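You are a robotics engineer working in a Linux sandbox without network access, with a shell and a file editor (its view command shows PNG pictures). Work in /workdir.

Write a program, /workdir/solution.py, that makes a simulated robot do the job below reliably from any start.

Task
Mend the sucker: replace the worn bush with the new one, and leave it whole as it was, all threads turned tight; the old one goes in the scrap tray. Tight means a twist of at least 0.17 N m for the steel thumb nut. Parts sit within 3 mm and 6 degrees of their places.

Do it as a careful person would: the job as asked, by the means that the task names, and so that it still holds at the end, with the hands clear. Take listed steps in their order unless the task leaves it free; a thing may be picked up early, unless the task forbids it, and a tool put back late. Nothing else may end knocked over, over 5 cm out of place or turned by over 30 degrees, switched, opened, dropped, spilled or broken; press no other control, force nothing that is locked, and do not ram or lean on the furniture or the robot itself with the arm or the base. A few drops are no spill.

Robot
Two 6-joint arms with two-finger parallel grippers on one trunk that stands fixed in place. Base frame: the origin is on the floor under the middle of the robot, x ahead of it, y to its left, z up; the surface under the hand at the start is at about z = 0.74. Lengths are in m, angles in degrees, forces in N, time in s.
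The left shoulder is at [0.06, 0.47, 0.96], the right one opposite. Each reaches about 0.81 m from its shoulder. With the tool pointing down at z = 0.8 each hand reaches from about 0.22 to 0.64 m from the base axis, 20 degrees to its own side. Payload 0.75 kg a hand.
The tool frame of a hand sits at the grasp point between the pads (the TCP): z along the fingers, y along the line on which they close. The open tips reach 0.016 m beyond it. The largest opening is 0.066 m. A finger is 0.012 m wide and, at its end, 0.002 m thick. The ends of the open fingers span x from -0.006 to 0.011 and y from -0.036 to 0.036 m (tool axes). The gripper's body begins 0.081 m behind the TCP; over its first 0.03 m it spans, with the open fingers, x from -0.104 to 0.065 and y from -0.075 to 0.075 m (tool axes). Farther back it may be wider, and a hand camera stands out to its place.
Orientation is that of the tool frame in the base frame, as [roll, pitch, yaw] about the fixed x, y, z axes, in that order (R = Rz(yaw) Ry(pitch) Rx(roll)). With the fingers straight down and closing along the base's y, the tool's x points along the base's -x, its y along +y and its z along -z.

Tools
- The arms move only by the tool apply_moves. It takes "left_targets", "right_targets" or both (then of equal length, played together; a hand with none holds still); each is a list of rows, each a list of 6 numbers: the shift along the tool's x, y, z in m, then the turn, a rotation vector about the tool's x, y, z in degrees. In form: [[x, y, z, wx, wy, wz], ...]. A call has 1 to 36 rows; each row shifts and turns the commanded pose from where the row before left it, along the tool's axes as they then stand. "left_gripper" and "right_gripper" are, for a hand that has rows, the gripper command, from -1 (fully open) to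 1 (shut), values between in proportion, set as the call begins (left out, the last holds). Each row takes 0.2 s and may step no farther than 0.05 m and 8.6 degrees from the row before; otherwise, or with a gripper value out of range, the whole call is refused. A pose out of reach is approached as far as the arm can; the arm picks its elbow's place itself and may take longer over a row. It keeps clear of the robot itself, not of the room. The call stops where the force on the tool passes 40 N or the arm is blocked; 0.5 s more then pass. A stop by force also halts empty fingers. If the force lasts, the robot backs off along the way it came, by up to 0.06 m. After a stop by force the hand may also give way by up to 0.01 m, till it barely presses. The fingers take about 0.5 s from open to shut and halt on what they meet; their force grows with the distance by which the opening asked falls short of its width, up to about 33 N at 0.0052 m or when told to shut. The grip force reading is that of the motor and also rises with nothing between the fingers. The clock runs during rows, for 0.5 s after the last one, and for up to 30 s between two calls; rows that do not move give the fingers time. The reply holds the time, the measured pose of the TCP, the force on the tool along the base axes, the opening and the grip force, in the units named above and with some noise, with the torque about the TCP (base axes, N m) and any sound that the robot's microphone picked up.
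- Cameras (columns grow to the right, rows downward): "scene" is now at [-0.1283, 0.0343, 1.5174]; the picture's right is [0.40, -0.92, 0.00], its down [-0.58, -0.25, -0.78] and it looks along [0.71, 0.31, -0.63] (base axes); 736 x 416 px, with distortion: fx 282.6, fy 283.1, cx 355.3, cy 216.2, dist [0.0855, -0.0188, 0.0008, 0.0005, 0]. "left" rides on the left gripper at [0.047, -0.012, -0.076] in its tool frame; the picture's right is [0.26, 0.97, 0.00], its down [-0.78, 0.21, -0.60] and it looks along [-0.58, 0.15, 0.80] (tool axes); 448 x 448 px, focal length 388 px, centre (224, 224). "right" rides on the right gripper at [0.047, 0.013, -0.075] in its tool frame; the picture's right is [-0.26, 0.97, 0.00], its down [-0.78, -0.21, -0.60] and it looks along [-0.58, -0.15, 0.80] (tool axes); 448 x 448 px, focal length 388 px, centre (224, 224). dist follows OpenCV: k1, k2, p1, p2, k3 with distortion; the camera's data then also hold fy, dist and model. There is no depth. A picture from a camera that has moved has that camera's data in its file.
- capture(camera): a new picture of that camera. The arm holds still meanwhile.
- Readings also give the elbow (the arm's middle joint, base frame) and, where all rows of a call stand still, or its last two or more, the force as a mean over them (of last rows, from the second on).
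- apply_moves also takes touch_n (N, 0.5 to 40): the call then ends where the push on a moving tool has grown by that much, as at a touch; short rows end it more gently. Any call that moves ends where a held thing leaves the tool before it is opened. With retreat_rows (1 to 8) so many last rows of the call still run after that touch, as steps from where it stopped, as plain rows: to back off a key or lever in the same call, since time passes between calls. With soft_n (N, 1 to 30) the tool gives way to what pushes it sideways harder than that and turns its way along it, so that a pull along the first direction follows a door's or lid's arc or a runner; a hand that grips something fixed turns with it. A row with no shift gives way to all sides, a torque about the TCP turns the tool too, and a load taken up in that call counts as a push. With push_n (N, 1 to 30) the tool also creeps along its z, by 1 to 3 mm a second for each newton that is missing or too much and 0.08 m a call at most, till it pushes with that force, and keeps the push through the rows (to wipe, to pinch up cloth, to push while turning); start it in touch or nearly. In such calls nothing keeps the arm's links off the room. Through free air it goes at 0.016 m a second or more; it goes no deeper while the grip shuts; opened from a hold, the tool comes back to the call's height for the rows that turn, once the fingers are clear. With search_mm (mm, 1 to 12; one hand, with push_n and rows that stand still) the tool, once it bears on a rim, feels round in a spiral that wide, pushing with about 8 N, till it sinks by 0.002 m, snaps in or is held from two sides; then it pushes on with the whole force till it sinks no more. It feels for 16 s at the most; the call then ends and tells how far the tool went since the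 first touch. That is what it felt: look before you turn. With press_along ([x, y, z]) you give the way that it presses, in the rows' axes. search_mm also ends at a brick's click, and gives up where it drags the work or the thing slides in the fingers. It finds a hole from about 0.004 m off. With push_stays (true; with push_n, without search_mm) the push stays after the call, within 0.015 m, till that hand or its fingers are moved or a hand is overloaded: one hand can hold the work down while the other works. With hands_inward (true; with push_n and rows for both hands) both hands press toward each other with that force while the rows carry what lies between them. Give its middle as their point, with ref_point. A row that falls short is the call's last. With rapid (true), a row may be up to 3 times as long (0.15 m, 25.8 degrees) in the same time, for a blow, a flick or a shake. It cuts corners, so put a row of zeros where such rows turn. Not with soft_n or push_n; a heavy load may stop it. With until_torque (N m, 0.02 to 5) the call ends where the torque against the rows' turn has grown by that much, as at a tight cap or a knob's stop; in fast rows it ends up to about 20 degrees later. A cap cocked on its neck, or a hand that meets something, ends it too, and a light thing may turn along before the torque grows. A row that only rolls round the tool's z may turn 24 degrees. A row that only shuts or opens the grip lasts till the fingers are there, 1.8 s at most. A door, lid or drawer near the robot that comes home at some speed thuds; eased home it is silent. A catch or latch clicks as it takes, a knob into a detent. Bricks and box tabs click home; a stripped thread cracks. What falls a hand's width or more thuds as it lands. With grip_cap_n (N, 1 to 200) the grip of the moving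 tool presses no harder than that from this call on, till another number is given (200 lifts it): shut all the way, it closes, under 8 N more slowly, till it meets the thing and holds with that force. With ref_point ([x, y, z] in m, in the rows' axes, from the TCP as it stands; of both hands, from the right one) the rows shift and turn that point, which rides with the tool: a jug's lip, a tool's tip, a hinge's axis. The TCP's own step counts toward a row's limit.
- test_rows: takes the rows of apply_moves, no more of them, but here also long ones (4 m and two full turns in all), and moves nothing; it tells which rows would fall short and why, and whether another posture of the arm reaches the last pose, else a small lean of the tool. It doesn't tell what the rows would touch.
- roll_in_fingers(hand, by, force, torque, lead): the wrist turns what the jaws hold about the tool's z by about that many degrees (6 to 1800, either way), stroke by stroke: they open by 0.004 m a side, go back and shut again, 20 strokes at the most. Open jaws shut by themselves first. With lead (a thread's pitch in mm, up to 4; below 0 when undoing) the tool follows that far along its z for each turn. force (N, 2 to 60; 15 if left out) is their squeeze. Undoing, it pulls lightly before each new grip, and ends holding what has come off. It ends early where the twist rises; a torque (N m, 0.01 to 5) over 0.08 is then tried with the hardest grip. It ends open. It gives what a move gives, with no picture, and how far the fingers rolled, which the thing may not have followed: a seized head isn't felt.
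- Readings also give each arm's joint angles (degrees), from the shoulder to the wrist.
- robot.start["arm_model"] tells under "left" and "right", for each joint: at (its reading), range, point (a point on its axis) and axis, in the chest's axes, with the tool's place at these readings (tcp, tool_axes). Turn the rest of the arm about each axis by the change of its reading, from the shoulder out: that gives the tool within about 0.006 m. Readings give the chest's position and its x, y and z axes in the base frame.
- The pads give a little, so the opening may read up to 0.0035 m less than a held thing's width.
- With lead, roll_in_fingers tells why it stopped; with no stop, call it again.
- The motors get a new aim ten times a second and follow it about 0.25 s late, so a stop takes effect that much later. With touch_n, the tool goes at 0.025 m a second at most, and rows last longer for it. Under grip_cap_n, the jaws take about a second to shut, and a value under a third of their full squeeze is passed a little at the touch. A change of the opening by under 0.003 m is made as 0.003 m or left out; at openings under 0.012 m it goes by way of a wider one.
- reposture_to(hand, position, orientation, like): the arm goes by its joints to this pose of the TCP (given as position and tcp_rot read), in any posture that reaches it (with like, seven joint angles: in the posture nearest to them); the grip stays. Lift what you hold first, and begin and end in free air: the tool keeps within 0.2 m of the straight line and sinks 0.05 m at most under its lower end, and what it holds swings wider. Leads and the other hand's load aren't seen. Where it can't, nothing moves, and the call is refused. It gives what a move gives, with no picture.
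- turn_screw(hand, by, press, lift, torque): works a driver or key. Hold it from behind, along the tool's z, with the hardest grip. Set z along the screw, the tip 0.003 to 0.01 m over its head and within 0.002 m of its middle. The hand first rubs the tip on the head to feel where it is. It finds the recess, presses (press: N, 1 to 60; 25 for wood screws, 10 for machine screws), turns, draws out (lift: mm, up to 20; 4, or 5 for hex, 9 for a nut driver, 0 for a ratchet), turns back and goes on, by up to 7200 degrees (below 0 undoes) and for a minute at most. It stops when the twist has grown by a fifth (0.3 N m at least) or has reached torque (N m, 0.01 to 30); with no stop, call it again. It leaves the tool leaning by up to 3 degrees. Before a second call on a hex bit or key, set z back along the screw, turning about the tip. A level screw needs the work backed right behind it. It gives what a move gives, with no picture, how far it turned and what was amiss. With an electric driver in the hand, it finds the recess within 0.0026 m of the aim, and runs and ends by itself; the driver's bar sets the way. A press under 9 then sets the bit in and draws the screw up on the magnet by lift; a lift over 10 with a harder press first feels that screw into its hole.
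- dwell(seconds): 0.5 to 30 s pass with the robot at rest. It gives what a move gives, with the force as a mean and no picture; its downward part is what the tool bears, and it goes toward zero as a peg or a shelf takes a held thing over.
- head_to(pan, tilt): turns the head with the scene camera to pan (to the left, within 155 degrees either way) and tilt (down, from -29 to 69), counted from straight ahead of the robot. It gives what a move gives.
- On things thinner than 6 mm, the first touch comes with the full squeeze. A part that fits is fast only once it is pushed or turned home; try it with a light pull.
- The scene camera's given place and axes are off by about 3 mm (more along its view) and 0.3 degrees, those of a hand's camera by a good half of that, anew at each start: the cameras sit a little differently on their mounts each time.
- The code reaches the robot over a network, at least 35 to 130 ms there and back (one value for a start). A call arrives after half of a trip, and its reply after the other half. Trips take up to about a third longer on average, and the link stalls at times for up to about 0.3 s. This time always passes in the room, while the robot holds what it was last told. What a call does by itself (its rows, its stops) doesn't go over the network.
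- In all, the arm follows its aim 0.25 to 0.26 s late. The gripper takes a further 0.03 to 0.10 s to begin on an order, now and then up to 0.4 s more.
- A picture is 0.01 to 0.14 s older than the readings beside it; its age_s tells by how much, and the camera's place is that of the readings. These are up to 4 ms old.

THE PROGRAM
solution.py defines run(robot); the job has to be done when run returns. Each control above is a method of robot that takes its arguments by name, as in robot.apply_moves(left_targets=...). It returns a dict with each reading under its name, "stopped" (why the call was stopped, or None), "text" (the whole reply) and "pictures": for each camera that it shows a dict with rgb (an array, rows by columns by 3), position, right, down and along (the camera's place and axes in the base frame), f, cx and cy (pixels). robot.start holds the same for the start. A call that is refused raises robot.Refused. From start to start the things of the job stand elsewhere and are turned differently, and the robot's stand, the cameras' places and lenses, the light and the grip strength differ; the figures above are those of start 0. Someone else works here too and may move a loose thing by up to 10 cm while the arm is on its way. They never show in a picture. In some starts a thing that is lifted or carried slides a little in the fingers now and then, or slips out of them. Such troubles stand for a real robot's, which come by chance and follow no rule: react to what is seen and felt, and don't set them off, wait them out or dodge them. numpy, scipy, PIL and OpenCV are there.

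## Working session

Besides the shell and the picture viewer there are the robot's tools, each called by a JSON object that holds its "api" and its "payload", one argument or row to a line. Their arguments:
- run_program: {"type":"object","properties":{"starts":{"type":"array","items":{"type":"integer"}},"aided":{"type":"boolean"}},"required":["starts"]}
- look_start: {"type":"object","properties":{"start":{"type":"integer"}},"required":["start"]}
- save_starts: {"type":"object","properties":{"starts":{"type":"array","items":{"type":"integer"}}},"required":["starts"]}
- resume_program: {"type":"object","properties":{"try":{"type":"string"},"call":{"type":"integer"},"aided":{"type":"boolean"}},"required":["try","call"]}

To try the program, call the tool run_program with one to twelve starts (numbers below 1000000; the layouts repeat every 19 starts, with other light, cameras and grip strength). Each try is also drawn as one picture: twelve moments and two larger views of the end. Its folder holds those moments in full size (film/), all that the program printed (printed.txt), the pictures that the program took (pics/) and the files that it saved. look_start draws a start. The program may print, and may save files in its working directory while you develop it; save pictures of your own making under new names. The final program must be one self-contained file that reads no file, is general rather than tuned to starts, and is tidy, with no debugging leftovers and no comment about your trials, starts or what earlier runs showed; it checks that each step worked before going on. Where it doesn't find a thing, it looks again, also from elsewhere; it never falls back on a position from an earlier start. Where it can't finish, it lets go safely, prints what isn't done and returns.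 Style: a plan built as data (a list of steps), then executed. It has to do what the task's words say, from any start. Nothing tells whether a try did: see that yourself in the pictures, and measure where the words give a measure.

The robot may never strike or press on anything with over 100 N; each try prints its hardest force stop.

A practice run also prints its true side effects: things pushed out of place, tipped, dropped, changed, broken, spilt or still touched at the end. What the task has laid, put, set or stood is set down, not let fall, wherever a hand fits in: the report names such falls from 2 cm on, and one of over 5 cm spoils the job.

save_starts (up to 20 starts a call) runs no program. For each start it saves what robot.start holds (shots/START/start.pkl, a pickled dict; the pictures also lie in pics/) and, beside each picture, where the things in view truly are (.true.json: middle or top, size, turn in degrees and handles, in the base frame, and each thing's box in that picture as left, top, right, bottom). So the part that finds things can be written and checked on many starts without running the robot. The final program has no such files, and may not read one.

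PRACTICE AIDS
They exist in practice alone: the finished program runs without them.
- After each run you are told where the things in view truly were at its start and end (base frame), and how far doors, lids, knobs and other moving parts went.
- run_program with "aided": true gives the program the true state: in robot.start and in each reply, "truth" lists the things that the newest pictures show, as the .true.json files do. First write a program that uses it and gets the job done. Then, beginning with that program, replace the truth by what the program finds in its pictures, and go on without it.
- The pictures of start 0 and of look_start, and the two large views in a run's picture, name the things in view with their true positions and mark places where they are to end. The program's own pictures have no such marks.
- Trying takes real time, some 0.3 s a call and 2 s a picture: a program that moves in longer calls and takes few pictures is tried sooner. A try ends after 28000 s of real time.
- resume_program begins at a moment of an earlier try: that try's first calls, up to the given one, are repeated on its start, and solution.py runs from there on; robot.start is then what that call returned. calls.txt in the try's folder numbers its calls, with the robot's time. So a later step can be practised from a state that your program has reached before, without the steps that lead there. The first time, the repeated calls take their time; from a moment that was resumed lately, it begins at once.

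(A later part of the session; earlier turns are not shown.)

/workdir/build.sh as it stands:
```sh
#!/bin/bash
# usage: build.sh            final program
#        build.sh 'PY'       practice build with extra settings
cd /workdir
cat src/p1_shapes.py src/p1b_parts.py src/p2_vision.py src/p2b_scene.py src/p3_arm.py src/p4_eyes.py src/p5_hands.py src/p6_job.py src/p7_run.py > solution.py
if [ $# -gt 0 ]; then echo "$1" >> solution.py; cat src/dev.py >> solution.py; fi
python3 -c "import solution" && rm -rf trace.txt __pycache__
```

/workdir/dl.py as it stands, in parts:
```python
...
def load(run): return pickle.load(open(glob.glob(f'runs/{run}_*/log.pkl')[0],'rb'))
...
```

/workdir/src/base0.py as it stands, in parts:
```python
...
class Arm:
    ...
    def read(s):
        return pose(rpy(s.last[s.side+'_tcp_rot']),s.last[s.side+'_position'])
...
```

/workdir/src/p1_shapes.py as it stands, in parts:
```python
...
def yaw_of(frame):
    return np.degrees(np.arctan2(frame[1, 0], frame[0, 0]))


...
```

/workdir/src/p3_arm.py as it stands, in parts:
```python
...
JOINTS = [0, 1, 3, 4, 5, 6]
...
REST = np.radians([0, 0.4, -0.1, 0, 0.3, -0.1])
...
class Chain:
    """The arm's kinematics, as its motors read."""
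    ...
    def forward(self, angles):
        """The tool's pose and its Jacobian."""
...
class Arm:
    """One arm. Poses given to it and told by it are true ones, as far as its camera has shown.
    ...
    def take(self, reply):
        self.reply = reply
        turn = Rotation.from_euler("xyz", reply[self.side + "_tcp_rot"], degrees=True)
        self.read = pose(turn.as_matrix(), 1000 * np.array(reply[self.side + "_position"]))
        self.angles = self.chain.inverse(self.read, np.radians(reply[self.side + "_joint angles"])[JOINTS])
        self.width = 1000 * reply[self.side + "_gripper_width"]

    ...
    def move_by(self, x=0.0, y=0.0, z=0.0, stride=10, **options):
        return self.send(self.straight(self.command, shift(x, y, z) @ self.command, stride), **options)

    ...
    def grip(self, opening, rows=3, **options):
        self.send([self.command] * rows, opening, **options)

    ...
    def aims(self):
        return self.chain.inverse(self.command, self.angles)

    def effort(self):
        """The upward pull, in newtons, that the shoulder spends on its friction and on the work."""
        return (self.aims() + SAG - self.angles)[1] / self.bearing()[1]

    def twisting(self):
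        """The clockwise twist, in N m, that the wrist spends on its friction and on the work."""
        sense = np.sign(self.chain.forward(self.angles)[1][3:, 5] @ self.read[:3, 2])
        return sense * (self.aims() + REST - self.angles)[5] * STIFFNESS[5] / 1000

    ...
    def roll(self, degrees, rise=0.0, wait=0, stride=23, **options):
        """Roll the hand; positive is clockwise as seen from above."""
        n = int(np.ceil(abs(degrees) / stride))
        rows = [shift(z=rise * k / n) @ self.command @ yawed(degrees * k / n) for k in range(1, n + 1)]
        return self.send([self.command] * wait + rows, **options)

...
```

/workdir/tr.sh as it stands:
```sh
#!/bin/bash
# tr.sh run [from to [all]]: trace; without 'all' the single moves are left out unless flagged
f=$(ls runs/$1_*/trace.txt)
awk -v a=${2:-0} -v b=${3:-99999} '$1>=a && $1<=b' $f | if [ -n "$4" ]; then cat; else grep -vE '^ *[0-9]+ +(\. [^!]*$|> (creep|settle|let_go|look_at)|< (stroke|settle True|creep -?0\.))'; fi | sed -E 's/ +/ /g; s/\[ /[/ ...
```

```bash
cd /workdir && ./tr.sh 021 546 640 all
```

```text
 546 == 11 @call 546 clock 685.5
 546 ##### screw_on second nut
 546 > carry_to_pin second nut
 546 < stance (0.12,-29.61,0)
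 546 > reach_for second nut 
 546 < stance (0.00,-9.13,0)
 547 . pads [-164.2 53.5 40.6] hd -9 lag [-0. -0.7 -0.4 0.8 -0. -0.6] eff -0.7 w 38.1 g 0 F [2. -1. 4.] Tz 0.08 
 548 < sight 0.00/0 LOOSE corr [0. 0. 0.] [0. 0. 0.]
 548 < locate second nut True 0.59/111 foot [-172.2 51.3 -0.6] mid [-172.2 51.3] tilt 0.5 | true [-171. 51.] foot 0 tilt 0
 549 . pads [-171.2 51.5 14.4] hd -9 lag [0.1 -0.5 -0.4 0.9 -0.1 -0.6] eff 1.0 w 38.1 g 0 F [3. -0. 5.] Tz 0.08 
 550 < sight 0.00/0 LOOSE corr [0. 0. 0.] [0. 0. 0.]
 550 < locate second nut True 0.47/112 foot [-172.2 51.2 0.1] mid [-172.1 51.2] tilt 0.5 | true [-171. 51.] foot 0 tilt 0
 550 > creep @[-171.7 51.5 21.1] force=3 near=1
 551 . pads [-172.1 51.3 11. ] hd -9 lag [-0. -0.7 -0. 1.1 -0.6 -0.9] eff -0.7 w 38.1 g 0 F [3. -1. 5.] Tz 0.06 
 552 . pads [-175.7 50.6 7.1] hd -9 lag [-0.2 -0.4 0.2 0.6 -0.4 -0.6] eff 2.0 w 38.1 g 0 F [-9. 3. 3.] Tz -0.07 
 552 < creep -2.03
 552 > settle @[-171.7 51.5 21.1] level=1.00
 553 . pads [-173.1 50.1 6.8] hd -9 lag [-0. -0.4 0.3 0.5 -0.2 -0.2] eff 2.2 w 38.1 g 0 F [-5. 1. 3.] Tz -0.01 
 554 . pads [-172.6 50. 6.6] hd -9 lag [-0. -0.4 0.3 0.7 0. -0.7] eff 2.5 w 38.1 g 0 F [-6. 1. 4.] Tz -0.07 
 555 . pads [-170.1 51.9 6.9] hd -9 lag [-0. -0.4 0.2 1. -0.4 -0.6] eff 2.2 w 38.1 g 0 F [-4. 1. 3.] Tz 0.1 
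 556 . pads [-170.5 52.5 7. ] hd -9 lag [-0. -0.4 0.2 0.6 -0.7 -0.2] eff 2.1 w 38.1 g 0 F [-4. 2. 2.] Tz 0.07 
 557 . pads [-170.7 52.1 7. ] hd -9 lag [0. -0.4 0.2 0.4 -0.9 -0. ] eff 2.1 w 38.1 g 0 F [-1. 2. 2.] Tz 0.08 
 558 . pads [-173. 50.7 6.8] hd -9 lag [0. -0.4 0.2 0.5 -0.3 -0.1] eff 2.8 w 38.1 g 0 F [-8. 2. 3.] Tz -0.06 
 559 . pads [-172.1 50.8 6.8] hd -9 lag [-0. -0.4 0.2 0.8 -0.2 -0.4] eff 2.8 w 38.1 g 0 F [-6. 0. 4.] Tz -0.05 
 559 < settle True
 560 . pads [-172.3 51.1 6.8] hd -9 lag [-0. -0.4 0.2 0.6 -0.2 -0.2] eff 2.9 w 22.1 g 34 F [-5. 1. 3.] Tz 0.06 
 561 . pads [-171.9 50.7 6.8] hd -9 lag [0. -0. 0.1 0.2 -0.1 -0. ] eff 7.2 w 22.1 g 33 F [-2. 1. 0.] Tz -0.05 
 562 . foot [-173.6 48.8 19.2] hd -9 lag [0. 0.8 0.3 0.1 -0.7 0.1] eff 17.2 w 22.1 g 33 F [2. 0. -9.] Tz -0.1 
 563 < see_held second nut 0.46/67 moved [1.1 0.4 -0.8] [0.6 -2. -0. ] foot [-172.7 49.9 18.5] tilt 1.5 | true [-172. 49.] foot 19 tilt 0
 563 < sight 0.00/0 LOOSE corr [0. 0. 0.] [0. 0. 0.]
 563 < stance (0.12,-29.61,0)
 564 . foot [47.1 -0.4 95.3] hd -30 lag [-0. -0.5 -0.4 -0. 0.1 0.1] eff 0.7 w 22.1 g 33 F [4. -2. 5.] Tz 0.03 
 564 > thread_on second nut 5.50
 565 < see_held second nut 0.58/68 moved [0.2 -0.1 -0.4] [0.7 0.1 0. ] foot [47.3 -0.3 94.9] tilt 0.4 | true [47. -1.] foot 95 tilt 2
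 565 < sight 0.80/84 LOOSE corr [0. 0. 0.] [0. 0. 0.]
 565 > creep @[44. -0.3 100.5] [-1.68 0.53 19.84] force=3 near=1
 566 . foot [46.5 -1.2 91.4] hd -30 lag [0.1 -0.2 -0.8 -0. 0.4 0. ] eff 3.2 w 22.1 g 33 F [-1. 0. 4.] Tz -0.03 
 567 . foot [45.3 -1.4 85.3] hd -30 lag [0.2 -0.1 -0.5 -0.1 0.1 0.2] eff 4.5 w 22.1 g 33 F [7. -4. 3.] Tz -0.05 
 568 . foot [45.4 -0. 84.1] hd -30 lag [0.2 -0.3 -0.5 -0.1 0. 0.1] eff 2.6 w 22.1 g 33 F [3. -1. 4.] Tz -0.01 
 569 . foot [44.7 -0.2 80.6] hd -30 lag [0.1 -0.2 -0.6 -0.1 -0. -0.1] eff 3.0 w 22.1 g 34 F [2. -1. 4.] Tz -0.01 
 569 < creep 0.02
 570 < see_held second nut 0.51/69 moved [-0. 0.1 0. ] [-0.3 -0.3 -0. ] foot [44.7 -0.1 80.7] tilt 0.4 | true [44. -1.] foot 81 tilt 2
 570 < sight 0.85/55 LOOSE corr [0. 0. 0.] [0. 0. 0.]
 570 > settle @[44.1 -0.4 98.5] [-1.71 0.57 19.8 ] level=0.40
 570 < settle True
 570 > creep @[44.1 -0.4 93. ] [-1.71 0.57 19.8 ] force=2 stride=2 wiggle=0
 571 . foot [43.6 -0.7 77.2] hd -29 lag [0. -0.8 -0.6 0. -0.1 0.1] eff -2.0 w 22.1 g 32 F [7. -3. 11.] Tz 0.06 
 572 . foot [43.8 -0.7 77.2] hd -29 lag [-0.1 -1.1 -0.6 0.3 0.2 0.1] eff -4.0 w 22.1 g 33 F [-16. 9. 10.] Tz 0.01 
 573 . foot [44.1 -0.5 77.1] hd -29 lag [-0.2 -1.4 -0.5 0.5 0.2 0.1] eff -6.9 w 22.1 g 33 F [-4. 2. 15.] Tz 0.08 
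 574 . foot [44.2 -0.4 77.3] hd -30 lag [-0.2 -1.6 -0.4 0.6 0.2 -0.1] eff -8.8 w 22.1 g 33 F [-8. 5. 17.] Tz 0.11 
 575 . foot [44.2 -0.2 77.3] hd -30 lag [-0.1 -1.4 -0.5 0.1 0.3 -0. ] eff -7.2 w 22.1 g 33 F [-7. 3. 16.] Tz 0.09 
 575 < creep 4.15
 576 < see_held second nut 0.48/69 moved [-0.1 -0. 0.2] [-0.2 -0.4 -0. ] foot [44.2 -0.3 77.5] tilt 0.2 | true [44. -1.] foot 78 tilt 2
 576 < sight 0.84/66 LOOSE corr [0. 0. 0.] [0. 0. 0.]
 576 > creep @[44.3 -0.4 100.2] [-1.67 0.53 19.59] force=3 near=1
 577 . foot [46.7 4.1 81.5] hd -30 lag [-0. 0.9 0.5 0.3 -0.2 -0.1] eff 12.4 w 22.1 g 33 F [-2. 1. -5.] Tz -0.01 
 577 < creep -0.86
 578 < see_held second nut 0.50/68 moved [-0. 0.1 -0. ] [-0.2 -0.2 0. ] foot [46.7 4.1 81.5] tilt 1.2 | true [46. 4.] foot 82 tilt 2
 578 < sight 0.80/49 LOOSE corr [0. 0. 0.] [0. 0. 0.]
 578 > settle @[43.9 -0.5 98.3] [-1.7 0.56 19.59] level=0.40
 579 . foot [46. 3. 83.9] hd -30 lag [-0.1 0.8 0.1 -0.1 -0.1 -0.1] eff 11.6 w 22.1 g 33 F [-8. 4. -4.] Tz -0.05 
 580 . foot [47. 1.3 85.2] hd -30 lag [-0.1 0.8 -0.1 0. -0.4 -0.1] eff 11.6 w 22.1 g 32 F [10. -6. -3.] Tz -0.02 
 581 . foot [45.4 0.4 85.2] hd -30 lag [-0.1 0.9 -0.3 0.1 -0.3 -0.2] eff 12.5 w 22.1 g 33 F [9. -5. -3.] Tz 0.02 
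 582 . foot [45.2 0.4 85.2] hd -30 lag [-0.1 0.8 -0.3 0.1 -0.5 -0.2] eff 12.2 w 22.1 g 33 F [12. -6. -2.] Tz 0.06 
 583 . foot [43.1 -0.2 84.6] hd -30 lag [-0.2 0.9 -0.2 0.1 -0.1 -0.2] eff 12.8 w 22.1 g 32 F [-1. 2. -4.] Tz 0.04 
 584 . foot [43.9 0.3 84.7] hd -30 lag [-0.2 0.8 -0.2 0.1 -0.2 -0.3] eff 12.3 w 22.1 g 33 F [9. -5. -2.] Tz 0.0 
 585 . foot [44.2 0.4 84.7] hd -30 lag [-0.2 0.8 -0.1 0. -0.1 -0.3] eff 12.2 w 22.1 g 34 F [-2. 1. -2.] Tz 0.01 
 586 . foot [44.2 0.4 84.7] hd -30 lag [-0.2 0.8 -0.1 -0.1 -0.1 -0.3] eff 12.2 w 22.1 g 33 F [-2. 2. -3.] Tz -0.02 
 587 . foot [44.3 0.2 84.7] hd -30 lag [-0.2 0.8 -0.2 -0.2 -0.1 -0.1] eff 12.2 w 22.1 g 33 F [4. -2. -2.] Tz -0.07 
 587 < settle True
 587 > creep @[43.9 -0.5 92.8] [-1.7 0.56 19.59] force=2 stride=2 wiggle=0
 588 . foot [41. -5. 77.8] hd -29 lag [-0.2 -0.9 -0. -0. -0.2 0. ] eff -2.4 w 22.1 g 34 F [9. -5. 11.] Tz -0.02 
 589 . foot [42.5 -4.5 77.8] hd -29 lag [-0.1 -1.1 0.1 0.4 0.1 0. ] eff -4.7 w 22.1 g 33 F [-5. 4. 8.] Tz 0.1 
 590 . foot [42.8 -4.3 77.7] hd -30 lag [0.1 -1.6 0.3 0.2 0.2 0.1] eff -8.4 w 22.1 g 33 F [-11. 5. 11.] Tz 0.08 
 591 . foot [44.1 -4. 77.4] hd -30 lag [0.1 -1.4 0.2 0.2 0. 0. ] eff -6.8 w 22.1 g 33 F [-16. 9. 11.] Tz 0.09 
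 592 . foot [44.3 -3.9 77.4] hd -30 lag [0.3 -1.6 0.2 0.3 0.1 0.1] eff -8.5 w 22.1 g 33 F [-13. 6. 13.] Tz 0.1 
 593 . foot [44.3 -3.9 77.4] hd -30 lag [0.3 -1.5 0.2 0.3 0.1 0.1] eff -7.9 w 22.1 g 33 F [-14. 6. 12.] Tz 0.13 
 594 . foot [44.4 -3.8 77.4] hd -30 lag [0.3 -1.5 0.2 0.3 0.1 -0. ] eff -7.7 w 22.1 g 33 F [-14. 6. 12.] Tz 0.14 
 594 < creep 4.27
 595 < see_held second nut 0.51/69 moved [-0.1 -0.1 0.1] [-0.2 -0.2 -0. ] foot [44.6 -4.2 77.6] tilt 0.5 | true [44. -4.] foot 78 tilt 2
 595 < sight 0.82/114 corr [-0. -0.3 0.1] [-0.2 0.1 0.1]
 595 > creep @[44.5 -0.4 100.1] [-1.65 0.47 19.45] force=3 near=1
 596 . foot [50.3 5.7 87.3] hd -30 lag [0. 0.8 0.2 0.3 -0.1 -0. ] eff 11.8 w 22.1 g 33 F [-8. 3. -4.] Tz 0.02 
 596 < creep -6.71
 597 < see_held second nut 0.55/68 moved [-0.1 0. 0.1] [0. 0.3 -0. ] foot [50.2 5.7 87.4] tilt 1.3 | true [49. 5.] foot 87 tilt 1
 597 < sight 0.77/75 LOOSE corr [0. 0. 0.] [0. 0. -0.]
 597 > settle @[45. -0.9 98. ] [-1.51 0.5 19.34] level=0.40
 598 . foot [48.4 3.8 86. ] hd -30 lag [-0.1 1.2 -0.3 0.1 -0.4 -0.2] eff 15.2 w 22.1 g 33 F [13. -8. -3.] Tz 0.0 
 599 . foot [43.5 2.3 84.3] hd -30 lag [-0.3 1.1 0.1 -0.1 -0.5 -0.4] eff 14.8 w 22.1 g 33 F [22. -12. -2.] Tz 0.0 
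 600 . foot [44.6 -1.3 84.3] hd -30 lag [-0.1 1.1 0.3 -0.3 -0.4 -0.2] eff 14.3 w 22.1 g 33 F [4. -2. -5.] Tz -0.07 
 601 . foot [44.8 -1.3 85.2] hd -30 lag [-0.1 1. 0.3 -0.2 -0.2 -0.2] eff 13.5 w 22.1 g 33 F [-5. 2. -5.] Tz -0.09 
 602 . foot [44.8 -1.3 85.3] hd -30 lag [-0.1 1. 0.3 -0.1 0. -0.2] eff 13.4 w 22.1 g 33 F [-5. 3. -6.] Tz -0.05 
 603 . foot [45.9 -1.6 85.7] hd -30 lag [-0.1 1. 0.1 0.3 0.1 -0.3] eff 13.7 w 22.1 g 33 F [4. -3. -3.] Tz -0.01 
 604 . foot [46.5 -0.4 85.6] hd -30 lag [-0.1 1. 0.1 0.2 -0.1 -0.2] eff 13.8 w 22.1 g 34 F [4. -1. -3.] Tz 0.03 
 605 . foot [47.1 -0.3 85.6] hd -30 lag [-0.1 1.1 -0. 0.2 -0.4 -0.2] eff 14.3 w 22.1 g 33 F [18. -10. -3.] Tz 0.08 
 606 . foot [44.9 -0.2 85.7] hd -30 lag [-0.1 1. 0. 0.1 -0.2 -0.1] eff 14.1 w 22.1 g 33 F [-3. 2. -5.] Tz -0.06 
 607 . foot [44.6 -0.4 85.7] hd -30 lag [-0.1 1. 0.1 -0. 0. -0.1] eff 14.0 w 22.1 g 33 F [-2. 2. -4.] Tz -0.01 
 608 . foot [46.6 -0.7 85.4] hd -30 lag [-0.1 1.1 0.1 -0. -0.3 -0. ] eff 14.1 w 22.1 g 33 F [13. -8. -2.] Tz 0.0 
 609 . foot [46.6 -0.7 85.4] hd -30 lag [-0.1 1.1 0.1 0.1 -0.5 -0. ] eff 14.1 w 22.1 g 33 F [18. -9. -3.] Tz 0.0 
 609 < settle False
 609 > creep @[45. -0.9 92.5] [-1.51 0.5 19.34] force=2 stride=2 wiggle=0
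 610 . foot [43.5 -5.6 78. ] hd -30 lag [-0. -0.4 -0.8 -0.1 -0. -0.1] eff 2.1 w 22.1 g 33 F [5. -3. 6.] Tz -0.04 
 611 . foot [44.2 -5.5 77.9] hd -29 lag [0. -0.6 -0.8 0.4 0.5 -0.1] eff 0.4 w 22.1 g 32 F [0. -1. 8.] Tz 0.07 
 612 . foot [45.1 -4.5 77.6] hd -30 lag [0.2 -0.8 -0.9 0.3 0.5 0.1] eff -1.7 w 22.1 g 33 F [10. -6. 14.] Tz 0.08 
 613 . foot [45.5 -4.3 77.4] hd -30 lag [0.4 -1.3 -0.6 0.4 0.3 0. ] eff -5.6 w 22.1 g 33 F [7. -6. 17.] Tz 0.1 
 614 . foot [45.7 -4.2 77.4] hd -30 lag [0.5 -1.6 -0.6 0.5 0.2 0. ] eff -8.5 w 22.1 g 33 F [3. -4. 17.] Tz 0.05 
 615 . foot [45.7 -4.2 77.6] hd -30 lag [0.5 -1.5 -0.6 0.5 0.3 0. ] eff -8.0 w 22.1 g 33 F [-15. 7. 14.] Tz 0.08 
 616 . foot [45.9 -4. 77.6] hd -30 lag [0.5 -1.6 -0.5 0.4 0.1 0.1] eff -8.2 w 22.1 g 33 F [-15. 6. 14.] Tz 0.08 
 616 < creep 4.53
 617 < see_held second nut 0.53/68 moved [-0.1 0.1 0.2] [-0.2 -0.2 -0. ] foot [45.9 -4.3 77.7] tilt 0.7 | true [45. -4.] foot 78 tilt 2
 617 < sight 0.77/109 corr [-0.1 -0.2 -0.1] [-0.1 0. 0. ]
 617 > creep @[44.6 -0.5 99.8] [-1.44 0.52 19.14] force=3 near=1
 618 . foot [44.5 6.9 79.8] hd -29 lag [-0.1 0.9 0.9 0.4 -0.5 0.1] eff 12.9 w 22.1 g 33 F [-2. 1. -5.] Tz 0.05 
 618 < creep 0.82
 619 < see_held second nut 0.55/68 moved [0.2 -0.1 -0.2] [0.5 -0.3 -0. ] foot [44.7 7. 79.5] tilt 1.1 | true [45. 6.] foot 80 tilt 2
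 619 < sight 0.90/41 LOOSE corr [0. 0. 0.] [0. 0. 0.]
 619 > settle @[44.4 0.5 98. ] [-1.66 0.54 19.37] level=0.40
 620 . foot [46.7 6.3 83.6] hd -29 lag [-0.3 0.6 0.6 -0. -0.4 0.2] eff 10.4 w 22.1 g 33 F [-7. 5. -4.] Tz -0.06 
 621 . foot [47.1 1.9 87. ] hd -30 lag [-0.3 0.5 0.1 -0. -0.1 0.2] eff 9.4 w 22.1 g 33 F [-12. 6. -3.] Tz -0.05 
 622 . foot [47.2 1.9 87.2] hd -30 lag [-0.3 0.4 0.3 -0.2 -0.7 0.2] eff 8.6 w 22.1 g 34 F [13. -6. -1.] Tz 0.0 
 623 . foot [45.5 1.3 87.9] hd -30 lag [-0.2 0.5 -0. -0.2 -0.3 0. ] eff 9.2 w 22.1 g 33 F [-3. 2. -2.] Tz -0.03 
 624 . foot [45.5 1.3 87.9] hd -30 lag [-0.2 0.5 -0. -0.2 -0.5 0. ] eff 9.2 w 22.1 g 33 F [-3. 3. -2.] Tz -0.02 
 625 . foot [45.5 1.3 87.9] hd -30 lag [-0.2 0.5 -0. -0.2 -0.6 0. ] eff 9.2 w 22.1 g 33 F [4. -3. -1.] Tz -0.02 
 626 . foot [43.8 0.5 88.1] hd -30 lag [-0.3 0.5 -0. -0.1 -0.2 -0. ] eff 9.3 w 22.1 g 33 F [-6. 4. -2.] Tz -0.08 
 627 . foot [44.1 0.5 89.1] hd -30 lag [-0.2 0.5 -0.3 -0.1 0.2 -0. ] eff 9.4 w 22.1 g 33 F [-13. 8. -3.] Tz -0.03 
 628 . foot [46.2 0.2 89.2] hd -30 lag [-0.2 0.5 -0.3 0.1 -0.1 -0.1] eff 9.3 w 22.1 g 34 F [4. -2. 0.] Tz -0.01 
 629 . foot [46.1 0.4 89.2] hd -30 lag [-0.2 0.5 -0.2 0.2 -0.3 -0. ] eff 9.2 w 22.1 g 33 F [5. -2. -1.] Tz -0.03 
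 630 . foot [46. 0.4 89.2] hd -30 lag [-0.2 0.5 -0.2 0.3 -0.5 -0. ] eff 9.0 w 22.1 g 33 F [14. -8. -1.] Tz 0.04 
 631 . foot [44.2 1.1 89.2] hd -30 lag [-0.2 0.5 -0.2 0.2 -0.3 0. ] eff 9.1 w 22.1 g 33 F [4. -2. -2.] Tz -0.01 
 631 < settle False
 631 > creep @[44.4 0.5 92.5] [-1.66 0.54 19.37] force=2 stride=2 wiggle=0
 632 . foot [40.7 -2.4 78.9] hd -30 lag [-0.2 -0.5 0. -0.1 -0.5 0. ] eff 1.2 w 22.1 g 33 F [-10. 5. 2.] Tz -0.02 
 633 . foot [41.3 -1.9 77.8] hd -30 lag [-0.2 -0.5 -0. 0.1 0.2 -0. ] eff 0.6 w 22.1 g 33 F [-8. 4. 4.] Tz 0.09 
 634 . foot [43.3 -1.3 77.6] hd -30 lag [-0.2 -0.7 -0.2 0.2 0.5 0.2] eff -0.5 w 22.1 g 34 F [-8. 5. 9.] Tz 0.03 
 635 . foot [46. 0.4 74.4] hd -30 lag [-0.2 -0.6 -0.3 0. -0.2 -0.1] eff -0.2 w 22.1 g 33 F [-2. 1. 3.] Tz 0.07 
 636 . foot [46.1 0.5 73.4] hd -30 lag [-0.2 -0.6 -0.4 0. -0.1 -0.1] eff 0.1 w 22.1 g 33 F [-3. 3. 6.] Tz 0.08 
 636 < creep 0.26
 637 < see_held second nut 0.48/68 moved [-0.2 -0.1 0.2] [0.2 -1.6 0. ] foot [46.2 0.4 73.6] tilt 1.8 | true [45. 0.] foot 74 tilt 0
 637 < sight 0.82/55 LOOSE corr [0. 0. 0.] [0. 0. 0.]
 638 . foot [46.2 -1.2 73.3] hd -89 lag [-0.2 -0.5 -0.5 0. -0. 0.4] eff 1.1 w 22.4 g 33 F [-11. 6. 5.] Tz 0.02 
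 639 . foot [46.3 -1.1 73.2] hd -90 lag [0. 0. -0. -0. -0. -0.3] eff 5.2 w 22.4 g 33 F [6. -3. 6.] Tz -0.02 
 640 . pads [45. -0. 79.8] hd -90 lag [-0. -0.1 0.3 0. -0.3 -0.2] eff 4.4 w 33.5 g 0 F [-11. 7. -1.] Tz -0.08 
```

```bash
cd /workdir && grep -E "stroke|locate|HEARD" runs/021_start0/trace.txt | sed -E 's/ +/ /g' | cut -c1-120; ./tr.sh 021 705 740 all
```

```text
 548 < locate second nut True 0.59/111 foot [-172.2 51.3 -0.6] mid [-172.2 51.3] tilt 0.5 | true [-171. 51.] foot 0 tilt
 550 < locate second nut True 0.47/112 foot [-172.2 51.2 0.1] mid [-172.1 51.2] tilt 0.5 | true [-171. 51.] foot 0 tilt 
 641 < locate second nut True 0.63/112 foot [44.9 -0.1 75.2] mid [44.9 -0.2] tilt 0.3 | true [45. 0.] foot 74 tilt 0
 651 < stroke 0.07
 653 < stroke 0.07
 655 < stroke 0.09
 657 < stroke 0.07
 659 < stroke 0.06
 661 < stroke 0.10
 663 < stroke 0.10
 665 < stroke 0.10
 666 < locate second nut True 0.56/112 foot [45.6 0.8 71.3] mid [45.4 0.7] tilt 1.6 | true [45. 0.] foot 72 tilt 0
 668 < stroke 0.11
 670 < stroke 0.09
 672 < stroke 0.09
 674 < stroke 0.05
 676 < stroke 0.08
 678 < stroke 0.09
 680 < stroke 0.10
 682 < stroke 0.10
 683 < locate second nut True 0.55/112 foot [45.4 0.8 69.4] mid [45.3 0.8] tilt 1.5 | true [45. 0.] foot 70 tilt 0
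 685 < stroke 0.10
 687 < stroke 0.07
 689 < stroke 0.06
 691 < stroke 0.08
 693 < stroke 0.07
 695 < stroke 0.07
 697 < stroke 0.09
 699 < stroke 0.35
 700 < locate second nut True 0.64/94 foot [44.6 -0.4 69.3] mid [44.7 -0.3] tilt 0.6 | true [45. 0.] foot 68 tilt 0
 704 < stroke 0.31
 706 < stroke 0.27
 726 < stroke 0.30
 728 < stroke 0.24
 730 < stroke 0.26
 732 < stroke 0.27
 705 . pads [47.9 -3.2 75.6] hd -89 lag [0.3 0.2 -0.2 0.4 -0.3 1.5] eff 6.9 w 23.2 g 13 F [-5. 0. 2.] Tz 0.15 
 706 . pads [47.3 1. 75.2] hd -0 lag [-0.1 0.2 -0. 0.1 -0.7 -0.4] eff 6.7 w 32.9 g 0 F [-4. 2. 1.] Tz 0.02 
 706 < stroke 0.27
 706 > creep @[45.5 0.1 89.8] force=2 stride=2 near=1.20
 707 . pads [46.5 1.2 77.8] hd 0 lag [-0. 0.9 0.1 0.2 -0.5 -0.4] eff 12.7 w 32.9 g 0 F [-0. -0. -1.] Tz 0.03 
 707 < creep 0.03
 707 > settle @[45.5 0.1 89.8] level=1.20 tries=4
 708 . pads [46.7 1.3 77.8] hd 0 lag [-0. 1. -0. 0.2 -0.7 -0.2] eff 13.2 w 32.9 g 0 F [8. -5. -2.] Tz 0.04 
 709 . pads [46.6 1.4 77.8] hd 0 lag [-0. 0.9 -0. -0. -1. -0.1] eff 13.1 w 32.9 g 0 F [10. -5. -1.] Tz -0.09 
 710 . pads [46.7 -0. 77.7] hd 1 lag [-0. 1. -0. 0.1 -1. 0. ] eff 13.2 w 32.9 g 0 F [8. -5. -4.] Tz -0.06 
 711 . pads [45.7 -0.2 77.8] hd 0 lag [-0. 0.9 0.1 0.1 -0.9 0. ] eff 12.8 w 32.9 g 0 F [4. -2. -2.] Tz 0.03 
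 711 < settle False
 712 . pads [47.5 0.8 77.6] hd 0 lag [-0. 0.1 -0.2 -0. -0.4 -0.1] eff 5.9 w 32.9 g 0 F [1. -0. 2.] Tz 0.04 
 712 > settle @[45.5 0.1 89.8] level=1.20 tries=4
 713 . pads [46.8 0.1 76.8] hd 0 lag [-0. 0. 0.1 0. -1. -0.1] eff 5.4 w 32.9 g 0 F [7. -5. 4.] Tz 0.04 
 714 . pads [46.7 0.1 76.8] hd 0 lag [-0. 0.1 0.1 0.1 -1. -0.1] eff 5.7 w 32.9 g 0 F [2. -0. 0.] Tz 0.04 
 715 . pads [46.6 -0. 76.8] hd 0 lag [-0. 0.1 0.1 0.1 -1.1 -0.1] eff 5.5 w 32.9 g 0 F [2. -1. 1.] Tz 0.04 
 715 < settle True
 716 . pads [48.2 0.4 75.5] hd 0 lag [0. 0.2 -0.1 -0.1 -0.4 -0. ] eff 6.8 w 32.9 g 0 F [1. -1. 2.] Tz 0.0 
 716 > creep @[45.5 0.1 89.8] force=2 stride=2 near=1.20
 717 . pads [47. 0.7 76. ] hd 0 lag [0. 1. 0.1 0.2 -0.5 -0.1] eff 13.9 w 32.9 g 0 F [3. -3. -1.] Tz 0.04 
 718 . pads [46.3 0.9 76.2] hd 0 lag [0. 1.5 0.1 0.3 -0.4 -0.1] eff 17.9 w 32.9 g 0 F [7. -4. -4.] Tz 0.08 
 719 . pads [47.7 1.8 79.1] hd 0 lag [0. 1.7 0. 0.1 -0.4 -0.1] eff 19.2 w 32.9 g 0 F [14. -7. -4.] Tz 0.03 
 719 < creep -1.25
 719 > settle @[45.5 0.1 89.8] level=1.20 tries=4
 720 . pads [47.9 2. 80.1] hd 0 lag [0.1 1.7 -0.1 -0.1 -0.8 -0.1] eff 19.1 w 32.9 g 0 F [16. -8. -4.] Tz 0.02 
 721 . pads [47.7 1.8 81. ] hd 1 lag [-0. 1.6 -0.3 -0.1 -1. 0. ] eff 18.8 w 32.9 g 0 F [13. -7. -5.] Tz -0.07 
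 722 . pads [46.3 1.4 81. ] hd 0 lag [-0.1 1.6 -0.2 -0.2 -0.9 -0.1] eff 18.5 w 32.9 g 0 F [20. -11. -5.] Tz -0.05 
 723 . pads [45.6 -0.1 81.3] hd 0 lag [-0. 1.5 -0.1 -0.1 -0.9 -0.1] eff 17.8 w 32.9 g 0 F [19. -11. -4.] Tz -0.03 
 723 < settle False
 724 . pads [48.1 0.9 81. ] hd 0 lag [-0. -0.1 0.2 0. -0.9 -0.1] eff 4.6 w 32.9 g 0 F [2. -2. 2.] Tz -0.02 
 725 . pads [48.5 -3.4 79.7] hd -88 lag [0.3 0.1 0. 0.3 -0.6 1.7] eff 6.1 w 23.0 g 12 F [-2. -1. 1.] Tz 0.15 
 726 . pads [46.9 0.3 78.2] hd 0 lag [-0. 0.1 0.4 0.1 -1. -0.2] eff 5.8 w 32.9 g 0 F [2. -1. 1.] Tz 0.03 
 726 < stroke 0.30
 727 . pads [47.7 -2.9 78.3] hd -88 lag [0.2 0.1 0.3 0.4 -0.8 1.3] eff 5.8 w 23.2 g 12 F [-9. 3. 1.] Tz 0.13 
 728 . pads [46.1 0.7 78.8] hd 0 lag [-0.1 0.1 0.2 0.1 -0.5 -0.4] eff 6.1 w 32.9 g 0 F [-14. 8. 1.] Tz 0.03 
 728 < stroke 0.24
 729 . pads [47.8 -3.2 78.5] hd -88 lag [0.2 0.1 0.1 0.5 -0.6 1.4] eff 6.3 w 23.2 g 13 F [-9. 2. 2.] Tz 0.17 
 730 . pads [47.3 0.2 78.3] hd -0 lag [0. 0.1 0.2 -0. -0.8 -0.5] eff 6.3 w 32.9 g 0 F [1. -1. 2.] Tz -0.01 
 730 < stroke 0.26
 731 . pads [48.7 -4.2 78.2] hd -88 lag [0.4 0.2 0.1 0.3 -0.7 1.5] eff 6.7 w 23.2 g 13 F [-13. 6. -0.] Tz 0.17 
 732 . pads [46.8 0.7 78.2] hd 0 lag [-0. 0.1 0.2 -0.1 -0.8 0.1] eff 6.3 w 32.9 g 0 F [-6. 3. 1.] Tz 0.01 
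 732 < stroke 0.27
 733 . pads [46.8 0.4 78.2] hd 0 lag [-0. 0.2 0.2 0. -0.7 -0.1] eff 6.5 w 32.9 g 0 F [-6. 3. 1.] Tz -0.01 
 733 == end @call 733 clock 920.9
```

```bash
cd /workdir && cat > solution.py <<'E'
import numpy as np
def show(r, robot):
    print(r['text'][:900].replace('\n',' | '))
def truth(robot):
    r = robot.capture(camera='left')
    for t in r['truth']:
        if 'nut' in t['name']: print({k:v for k,v in t.items() if k!='box'})
def run(robot):
    r = robot.apply_moves(left_targets=[[0]*6]*3, push_n=8, search_mm=5)
    show(r, robot); truth(robot)
E
```

```text
(no output)
```

{"api": "resume_program", "payload": {
  "try": "021_start0",
  "call": 595,
  "aided": true
}}

```text
start 0: the program ran to its end; ended at 742 s after 2 calls; force stops 0; side effects: lifter nut1 is still touched; picture: runs/022_start0/film.png
truly, at the start (base frame, m): sucker piston middle [0.509, 0.255, 0.802], turned -45.0 degrees; new bush middle [0.333, 0.271, 0.755], turned 20.0 degrees; blue cover plate middle [0.509, 0.255, 0.804], turned -45.0 degrees; white spacer ring middle [0.509, 0.255, 0.832], turned -45.0 degrees; steel thumb nut middle [0.477, 0.286, 0.814], turned -45.0 degrees; steel thumb nut middle [0.541, 0.223, 0.814], turned -45.0 degrees; red sucker cup middle [0.509, 0.255, 0.847], turned -45.0 degrees; worn bush middle [0.509, 0.255, 0.793], turned -45.0 degrees; scrap tray top [0.516, -0.134, 0.744], turned -56.0 degrees; scrap tray middle [0.516, -0.134, 0.752], turned -56.0 degrees
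truly, at the end (base frame, m): sucker piston middle [0.509, 0.255, 0.803], turned -35.0 degrees; new bush middle [0.509, 0.255, 0.793], turned 37.0 degrees; blue cover plate middle [0.508, 0.255, 0.804], turned -45.0 degrees; white spacer ring middle [0.471, 0.373, 0.746], turned -32.0 degrees; steel thumb nut middle [0.393, 0.206, 0.746], turned -175.0 degrees; steel thumb nut middle [0.541, 0.223, 0.82], turned 44.0 degrees; red sucker cup middle [0.398, 0.347, 0.748], turned -39.0 degrees; worn bush middle [0.52, -0.126, 0.759], turned -105.0 degrees; scrap tray top [0.516, -0.134, 0.744], turned -56.0 degrees; leaflet middle [0.749, 0.534, 0.873], turned -44.0 degrees; scrap tray middle [0.516, -0.134, 0.752], turned -56.0 degrees
clock: 741.5 | left_position: [0.5435, 0.2204, 0.8309] | left_tcp_rot: [177.1, -3.8, 147.9] | left_ft_force: [-6.0, 2.7, 1.7] | left_mean force: [-4.28, 1.39, 11.12] | left_torque: [-0.24, -0.24, 0.03] | left_gripper_width: 0.0221 | left_grip_force: 33.0 | left_joint angles: [28.5, 49.6, 0.0, 55.7, -3.2, 78.3, -3.1] | left_elbow: [0.2952, 0.3429, 1.109] | right_position: [0.3303, -0.3557, 0.9969] | right_tcp_rot: [177.7, 0.7, -178.7] | right_ft_force: [0.4, 0.3, 2.5] | right_mean force: [9.13, 4.04, 2.4] | right_torque: [-0.11, 0.29, 0.0] | right_gripper_width: 0.0491 | right_grip_force: 0.0 | right_joint angles: [21.6, -11.9, 0.0, 115.3, 2.0, 75.2, 19.8] | right_elbow: [0.057, -0.471, 1.2658] | left joints allow a turn about the tool's z of: [170.0, -170.0] | the left tool went since the first touch: [0.0045, 0.0019, -0.0048] | chest position: [0.0, 0.0002, 0.96] | chest axes: [[1.0, 0.0, 0.0002], [0.0, 1.0, 0.0], [-0.0002, 0.0, 
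{'name': 'steel thumb nut', 'centre': [0.393, 0.206, 0.746], 'size': [0.024, 0.024, 0.012], 'yaw': -175.0, 'tilt': 0, 'foot_top_z': [0.74, 0.752]}
{'name': 'steel thumb nut', 'centre': [0.541, 0.223, 0.82], 'size': [0.024, 0.024, 0.012], 'yaw': 44.0, 'tilt': 0, 'foot_top_z': [0.814, 0.826]}
```

```bash
cd /workdir && cat dl.py; ./build.sh; cat > t14.py <<'E'
from dl import *
import re,glob
X=[];Y=[]
for run in ('017','018','019','020','021'):
    D=load(run); ch={s:Chain(D['start'],s) for s in ('left','right')}
    lags={}
    for l in open(glob.glob(f'runs/{run}_*/trace.txt')[0]):
        m=re.match(r'\s*(\d+)\s+\. .*lag \[([^\]]*)\]',l)
        if m: lags[int(m[1])]=np.array(m[2].split(),float)
    for n,name,kw,r in D['log']:
        if n in lags and 'left_targets' in kw and not r['stopped']:
            q=np.radians(r['left_joint angles'])[JOINTS]
            J=ch['left'].forward(q)[1]
            w=np.r_[r['left_ft_force'],1000*np.array(r['left_torque'])]
            X.append(J.T@w/1000);Y.append(lags[n]+np.degrees(REST))
X=np.array(X);Y=np.array(Y);print(len(X))
for j in range(6):
    A=np.c_[Y[:,j],np.ones(len(X))];c=np.linalg.lstsq(A,X[:,j],rcond=None)[0]
    print(j,'K',round(np.degrees(c[0]),1),'lag at zero torque',round(-c[1]/c[0],2),'resid deg',round(np.std(A@c-X[:,j])/c[0],2),'lag sd',Y[:,j].std().round(2))
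E
python3 t14.py
```

```text
import pickle,sys,glob
exec(open('src/p1_shapes.py').read());exec(open('src/p1b_parts.py').read());exec(open('src/p2_vision.py').read());exec(open('src/p2b_scene.py').read());exec(open('src/p3_arm.py').read())
np.set_printoptions(suppress=True,linewidth=200,precision=2)
def load(run): return pickle.load(open(glob.glob(f'runs/{run}_*/log.pkl')[0],'rb'))
def extra(reply): return ' | '.join(l for l in reply['text'].split('\n') if not l.startswith(('left_','right_','chest','head','clock','left joints','right joints')))
def rd(r,s='left'): return pose(Rotation.from_euler('xyz',r[s+'_tcp_rot'],degrees=True).as_matrix(),1000*np.array(r[s+'_position']))
def dump(run,a,b):
    D=load(run);c=rd(D['start']);ch=Chain(D['start'],'left')
    for n,name,kw,r in D['log']:
        c0=c
        for row in kw.get('left_targets',[]): c=c@pose(expm(np.radians(row[3:])),1000*np.array(row[:3]))
        if a<=n<=b and 'left_position' in r:
            q=ch.inverse(rd(r),np.radians(r['left_joint angles'])[JOINTS])
            print(n,name[:5],len(kw.get('left_targets',[])),'dcmd',np.round(c[:3,3]-c0[:3,3],1),'read',rd(r)[:3,3],'lag',np.round(np.degrees(q-ch.inverse(c,q)),1),'F',r['left_ft_force'],r['left_gripper_width'],extra(r)[:150])
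def picture(D,n):
    p=[p for k,c,p in D['pics'] if k==n][0]
    return {**p,'rgb':cv2.imdecode(p['rgb'],1)}
724
0 K 31.6 lag at zero torque -0.09 resid deg 0.61 lag sd 0.22
1 K 137.1 lag at zero torque 0.82 resid deg 0.67 lag sd 0.82
2 K 133.6 lag at zero torque -0.24 resid deg 0.9 lag sd 0.42
3 K 5.5 lag at zero torque 0.13 resid deg 1.67 lag sd 0.31
4 K 15.0 lag at zero torque 0.56 resid deg 5.22 lag sd 0.46
5 K 5.0 lag at zero torque -0.41 resid deg 0.6 lag sd 0.53
```

```bash
cd /workdir && cat > t15.py <<'E'
from dl import *
for f in sorted(glob.glob('runs/*/log.pkl')):
    run=f.split('/')[1][:3]
    D=load(run)
    k=[(n,[x for x in kw if not x.endswith(('targets','gripper'))],r.get('stopped')) for n,name,kw,r in D['log'] if name!='capture' and (r.get('stopped') or 'push_n' in kw or name not in('apply_moves',))]
    if k: print(run,str(k)[:400])
E
python3 t15.py; ls runs/022_start0; tail -3 runs/022_start0/calls.txt | cut -c1-600
```

```text
calls.txt
film
film.png
pics
printed.txt
solution.py
595 730.7 s capture
596 741.5 s apply_moves
597 741.6 s captureTraceback (most recent call last):
  File "/workdir/t15.py", line 5, in <module>
    k=[(n,[x for x in kw if not x.endswith(('targets','gripper'))],r.get('stopped')) for n,name,kw,r in D['log'] if name!='capture' and (r.get('stopped') or 'push_n' in kw or name not in('apply_moves',))]
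                                                                                                        ~^^^^^^^
TypeError: list indices must be integers or slices, not str
```

```bash
cd /workdir && sed -i 's/^    D=load(run)$/    D=load(run)\n    if not isinstance(D,dict): D=dict(log=D)/; s/^    k=\[/    if len(D["log"][0])!=4: print(run,"old",str(D["log"][0])[:100]); continue\n    k=[/' t15.py && python3 t15.py
```

```text
003 old {'kind': 'start', 'rep': {'stopped': None, 'text': 'clock: 0.0\nleft_position: [0.413, 0.3611, 1.023
008 [(144, ['hand', 'by', 'force', 'lead'], 'the grip shut on nothing'), (146, ['hand', 'by', 'force', 'lead'], 'the jaws are shut, and hold nothing'), (148, ['hand', 'by', 'force', 'lead'], 'the jaws are shut, and hold nothing'), (150, ['hand', 'by', 'force', 'lead'], 'the jaws are shut, and hold nothing'), (152, ['hand', 'by', 'force', 'lead'], 'the jaws are shut, and hold nothing'), (154, ['hand', 
009 [(92, ['hand', 'by', 'force', 'lead'], 'the force on the tool changed by as much as was asked; the commanded pose is now the measured one'), (94, ['hand', 'by', 'force', 'lead'], 'the jaws are shut, and hold nothing'), (96, ['hand', 'by', 'force', 'lead'], 'the jaws are shut, and hold nothing')]
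012 [(235, [], 'stopped in row 8 (left hand): the held thing left the tool; the commanded pose is now the measured one'), (252, [], 'stopped in row 1 (left hand): the force on the tool passed its limit at 50 N (the readings are from after the stop); the commanded pose is now the measured one'), (386, [], 'stopped in row 4 (left hand): the held thing left the tool; the commanded pose is now the measure
015 [(27, [], 'stopped in row 2 (left hand): the force on the tool passed its limit at 40 N (the readings are from after the stop); the commanded pose is now the measured one')]
```

```bash
cd /workdir && ./build.sh && cat >> solution.py <<'E'
np.set_printoptions(suppress=True, linewidth=200, precision=2)
import pickle
def run(robot):
    start = pickle.load(open('/workdir/runs/021_start0/log.pkl','rb'))['start']
    now = robot.start
    class R:
        pass
    r = R(); r.start = start; r.apply_moves = robot.apply_moves; r.capture = robot.capture
    a = Arm(r, 'left'); a.take(now)
    def show(w): print(w, a.read[:3,3], 'lag', np.degrees(a.angles-a.aims()-REST), 'eff %.1f'%a.effort(), a.reply['left_ft_force'], a.reply['left_torque'])
    a.take(robot.apply_moves(left_targets=[[0]*6]*3, push_n=8, search_mm=5))
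    print([l for l in a.reply['text'].split('\n') if not l.startswith(('left_','right_','chest','head'))], [k for k in a.reply])
    a.command = a.read; show('after')
    a.grip(33); show('open')
    a.move_by(z=50); show('up')
    for k in range(2):
        for d in ((20,0,0),(-20,0,0),(0,20,0),(0,-20,0),(0,0,20),(0,0,-20)):
            a.move_by(*d); show(d)
        a.roll(30); show('cw'); a.roll(-30); show('ccw')
        if k == 0:
            t = Rotation.from_matrix(a.command[:3,:3]).as_euler('xyz', degrees=True)
            a.take(robot.reposture_to(hand='left', position=(a.command[:3,3]/1000).tolist(), orientation=t.tolist())); show('reposture')
            print([l for l in a.reply['text'].split('\n') if not l.startswith(('left_','right_','chest','head'))])
E
```

```text
(no output)
```

{"api": "resume_program", "payload": {
  "try": "021_start0",
  "call": 595,
  "aided": true
}}

```text
start 0: the program ran to its end; ended at 766 s after 20 calls; force stops 0; side effects: none; picture: runs/023_start0/film.png
truly, at the start (base frame, m): sucker piston middle [0.509, 0.255, 0.802], turned -45.0 degrees; new bush middle [0.333, 0.271, 0.755], turned 20.0 degrees; blue cover plate middle [0.509, 0.255, 0.804], turned -45.0 degrees; white spacer ring middle [0.509, 0.255, 0.832], turned -45.0 degrees; steel thumb nut middle [0.477, 0.286, 0.814], turned -45.0 degrees; steel thumb nut middle [0.541, 0.223, 0.814], turned -45.0 degrees; red sucker cup middle [0.509, 0.255, 0.847], turned -45.0 degrees; worn bush middle [0.509, 0.255, 0.793], turned -45.0 degrees; scrap tray top [0.516, -0.134, 0.744], turned -56.0 degrees; scrap tray middle [0.516, -0.134, 0.752], turned -56.0 degrees
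truly, at the end (base frame, m): sucker piston middle [0.509, 0.255, 0.803], turned -35.0 degrees; new bush middle [0.509, 0.255, 0.793], turned 37.0 degrees; blue cover plate middle [0.508, 0.255, 0.804], turned -45.0 degrees; white spacer ring middle [0.471, 0.373, 0.746], turned -32.0 degrees; steel thumb nut middle [0.393, 0.206, 0.746], turned -175.0 degrees; steel thumb nut middle [0.541, 0.223, 0.82], turned 38.0 degrees; red sucker cup middle [0.398, 0.347, 0.748], turned -39.0 degrees; worn bush middle [0.52, -0.126, 0.759], turned -105.0 degrees; scrap tray top [0.516, -0.134, 0.744], turned -56.0 degrees; leaflet middle [0.749, 0.534, 0.873], turned -44.0 degrees; scrap tray middle [0.516, -0.134, 0.752], turned -56.0 degrees
t the tool's z of", 'the left tool went since the first touch', 'chest position', 'chest axes', 'head pan, tilt', 'truth', 'pictures']
after [543.  220.5 831.1] lag [ 0.  -0.4  0.1  0.  -0.3  0.1] eff 1.7 [-19.3, 7.2, 9.0] [-0.31, -0.27, 0.04]
open [545.2 225.2 825.5] lag [-0.42  0.26 -0.02 -0.37 -0.49 -0.41] eff 7.3 [-8.5, 2.2, 3.2] [-0.01, 0.38, 0.07]
up [546.1 234.7 854.9] lag [-1.22  2.17  0.49 -0.71 -0.93 -0.28] eff 23.8 [2.4, -0.7, -7.6] [-0.23, -0.22, 0.0]
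(20, 0, 0) [567.6 233.2 871.6] lag [-1.13  0.15  0.91 -0.68 -1.05 -0.24] eff 6.2 [-20.9, 10.1, -1.9] [-0.26, -0.17, -0.01]
(-20, 0, 0) [548.6 233.6 861.1] lag [-1.25  2.18 -0.76 -0.67 -0.09 -0.38] eff 23.7 [23.7, -12.5, -0.9] [0.1, 0.3, 0.01]
(0, 20, 0) [547.8 252.1 861. ] lag [-1.08  2.16 -0.64 -0.71 -0.3  -0.06] eff 24.0 [19.3, -9.5, -2.1] [0.07, 0.32, 0.07]
(0, -20, 0) [548.2 233.7 872.9] lag [-1.2   0.21  0.6  -0.78 -0.8  -0.37] eff 6.9 [-19.1, 9.9, -1.7] [-0.15, -0.3, -0.02]
(0, 0, 20) [546.7 234.8 883.5] lag [-1.25  0.97  1.04 -0.74 -0.97 -0.14] eff 13.4 [-9.5, 4.2, -4.5] [-0.17, -0.29, -0.02]
(0, 0, -20) [549.6 233.2 876.2] lag [-1.23  0.17  0.03 -0.75 -0.48 -0.33] eff 6.6 [5.4, -2.9, 4.2] [0.1, 0.31, -0.01]
cw [550.1 232.9 875.1] lag [-1.22  0.2   0.19 -0.78 -0.85 -0.18] eff 6.8 [-2.9, 1.3, 2.4] [-0.08, -0.16, 0.03]
ccw [549.8 232.9 874. ] lag [-1.21  0.34  0.14 -0.77 -0.78 -0.58] eff 8.0 [1.8, -1.4, 2.9] [0.0, 0.15, 0.04]
reposture [541.6 222.5 873.8] lag [-0.05  0.38  0.1  -0.18  0.   -0.04] eff 8.4 [-9.8, 5.5, 0.5] [-0.01, -0.35, 0.0]
['clock: 758.9']
(20, 0, 0) [558.8 222.2 872.3] lag [ 0.11 -0.35  1.73 -0.19 -0.89  0.26] eff 2.1 [-21.0, 9.6, -2.4] [-0.04, -0.32, -0.04]
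(-20, 0, 0) [541.6 223.9 861.1] lag [-0.18  2.09 -0.59 -0.18  0.28 -0.18] eff 23.1 [23.0, -12.2, -1.9] [0.23, 0.2, -0.03]
(0, 20, 0) [539.4 242.  861.2] lag [ 0.08  1.74  0.11 -0.12 -0.15  0.2 ] eff 20.4 [20.9, -11.3, -2.4] [0.15, 0.23, 0.03]
(0, -20, 0) [541.1 224.8 872.5] lag [-0.23  0.03  1.01 -0.2  -0.57 -0.29] eff 5.4 [-18.2, 10.4, -1.2] [-0.03, -0.34, -0.08]
(0, 0, 20) [540.5 225.4 883.9] lag [-0.28  0.82  1.22 -0.15 -0.76 -0.13] eff 12.2 [-9.2, 5.7, -4.2] [-0.05, -0.3, -0.05]
(0, 0, -20) [543.1 223.2 876.5] lag [-0.2   0.05  0.18 -0.15 -0.25 -0.08] eff 5.5 [4.1, -0.5, 5.0] [0.24, 0.25, -0.03]
cw [541.5 223.4 873.1] lag [-0.15  0.26  0.46 -0.13 -0.26  0.42] eff 7.3 [-6.0, 4.2, 1.1] [0.15, 0.0, -0.02]
ccw [541.  223.7 873.1] lag [-0.2   0.22  0.52  0.   -0.16 -0.2 ] eff 7.1 [-13.1, 6.4, -0.8] [-0.13, -0.33, -0.05]
```

```bash
cd /workdir && ./build.sh && cat >> solution.py <<'E'
np.set_printoptions(suppress=True, linewidth=200, precision=2)
import pickle
def run(robot):
    D = pickle.load(open('/workdir/runs/021_start0/log.pkl','rb')); start = D['start']
    now = robot.start
    class R:
        pass
    r = R(); r.start = start; r.apply_moves = robot.apply_moves; r.capture = robot.capture
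    a = Arm(r, 'left'); a.take(now)
    a.command = D['marks']['end']['arms']['left']['command']
    def nut():
        return [t['yaw'] for t in robot.capture(camera='left')['truth'] if 'nut' in t['name'] and t['centre'][2]>.8]
    def show(w, t=False): print(w, 'hd %.1f'%yaw_of(a.read), 'tw %.2f'%a.twisting(), 'Tz', a.reply['left_torque'][2], 'g', a.reply['left_grip_force'], a.reply.get('heard') or '', a.reply['stopped'] or '', nut() if t else '')
    show('start', 1)
    a.roll(20); show('free cw'); a.roll(-10); show('free ccw')
    a.grip(0, grip_cap_n=200); show('shut', 1)
    for k in range(12):
        a.roll(1.0); show(k, k%4==3)
    a.roll(10); show('+10', 1)
    a.roll(20); show('+20', 1)
    for k in range(14):
        a.roll(-1.0); show(-k, k%4==3)
    a.roll(-10); show('-10', 1)
    a.roll(-10); show('-10', 1)
E
```

```text
(no output)
```

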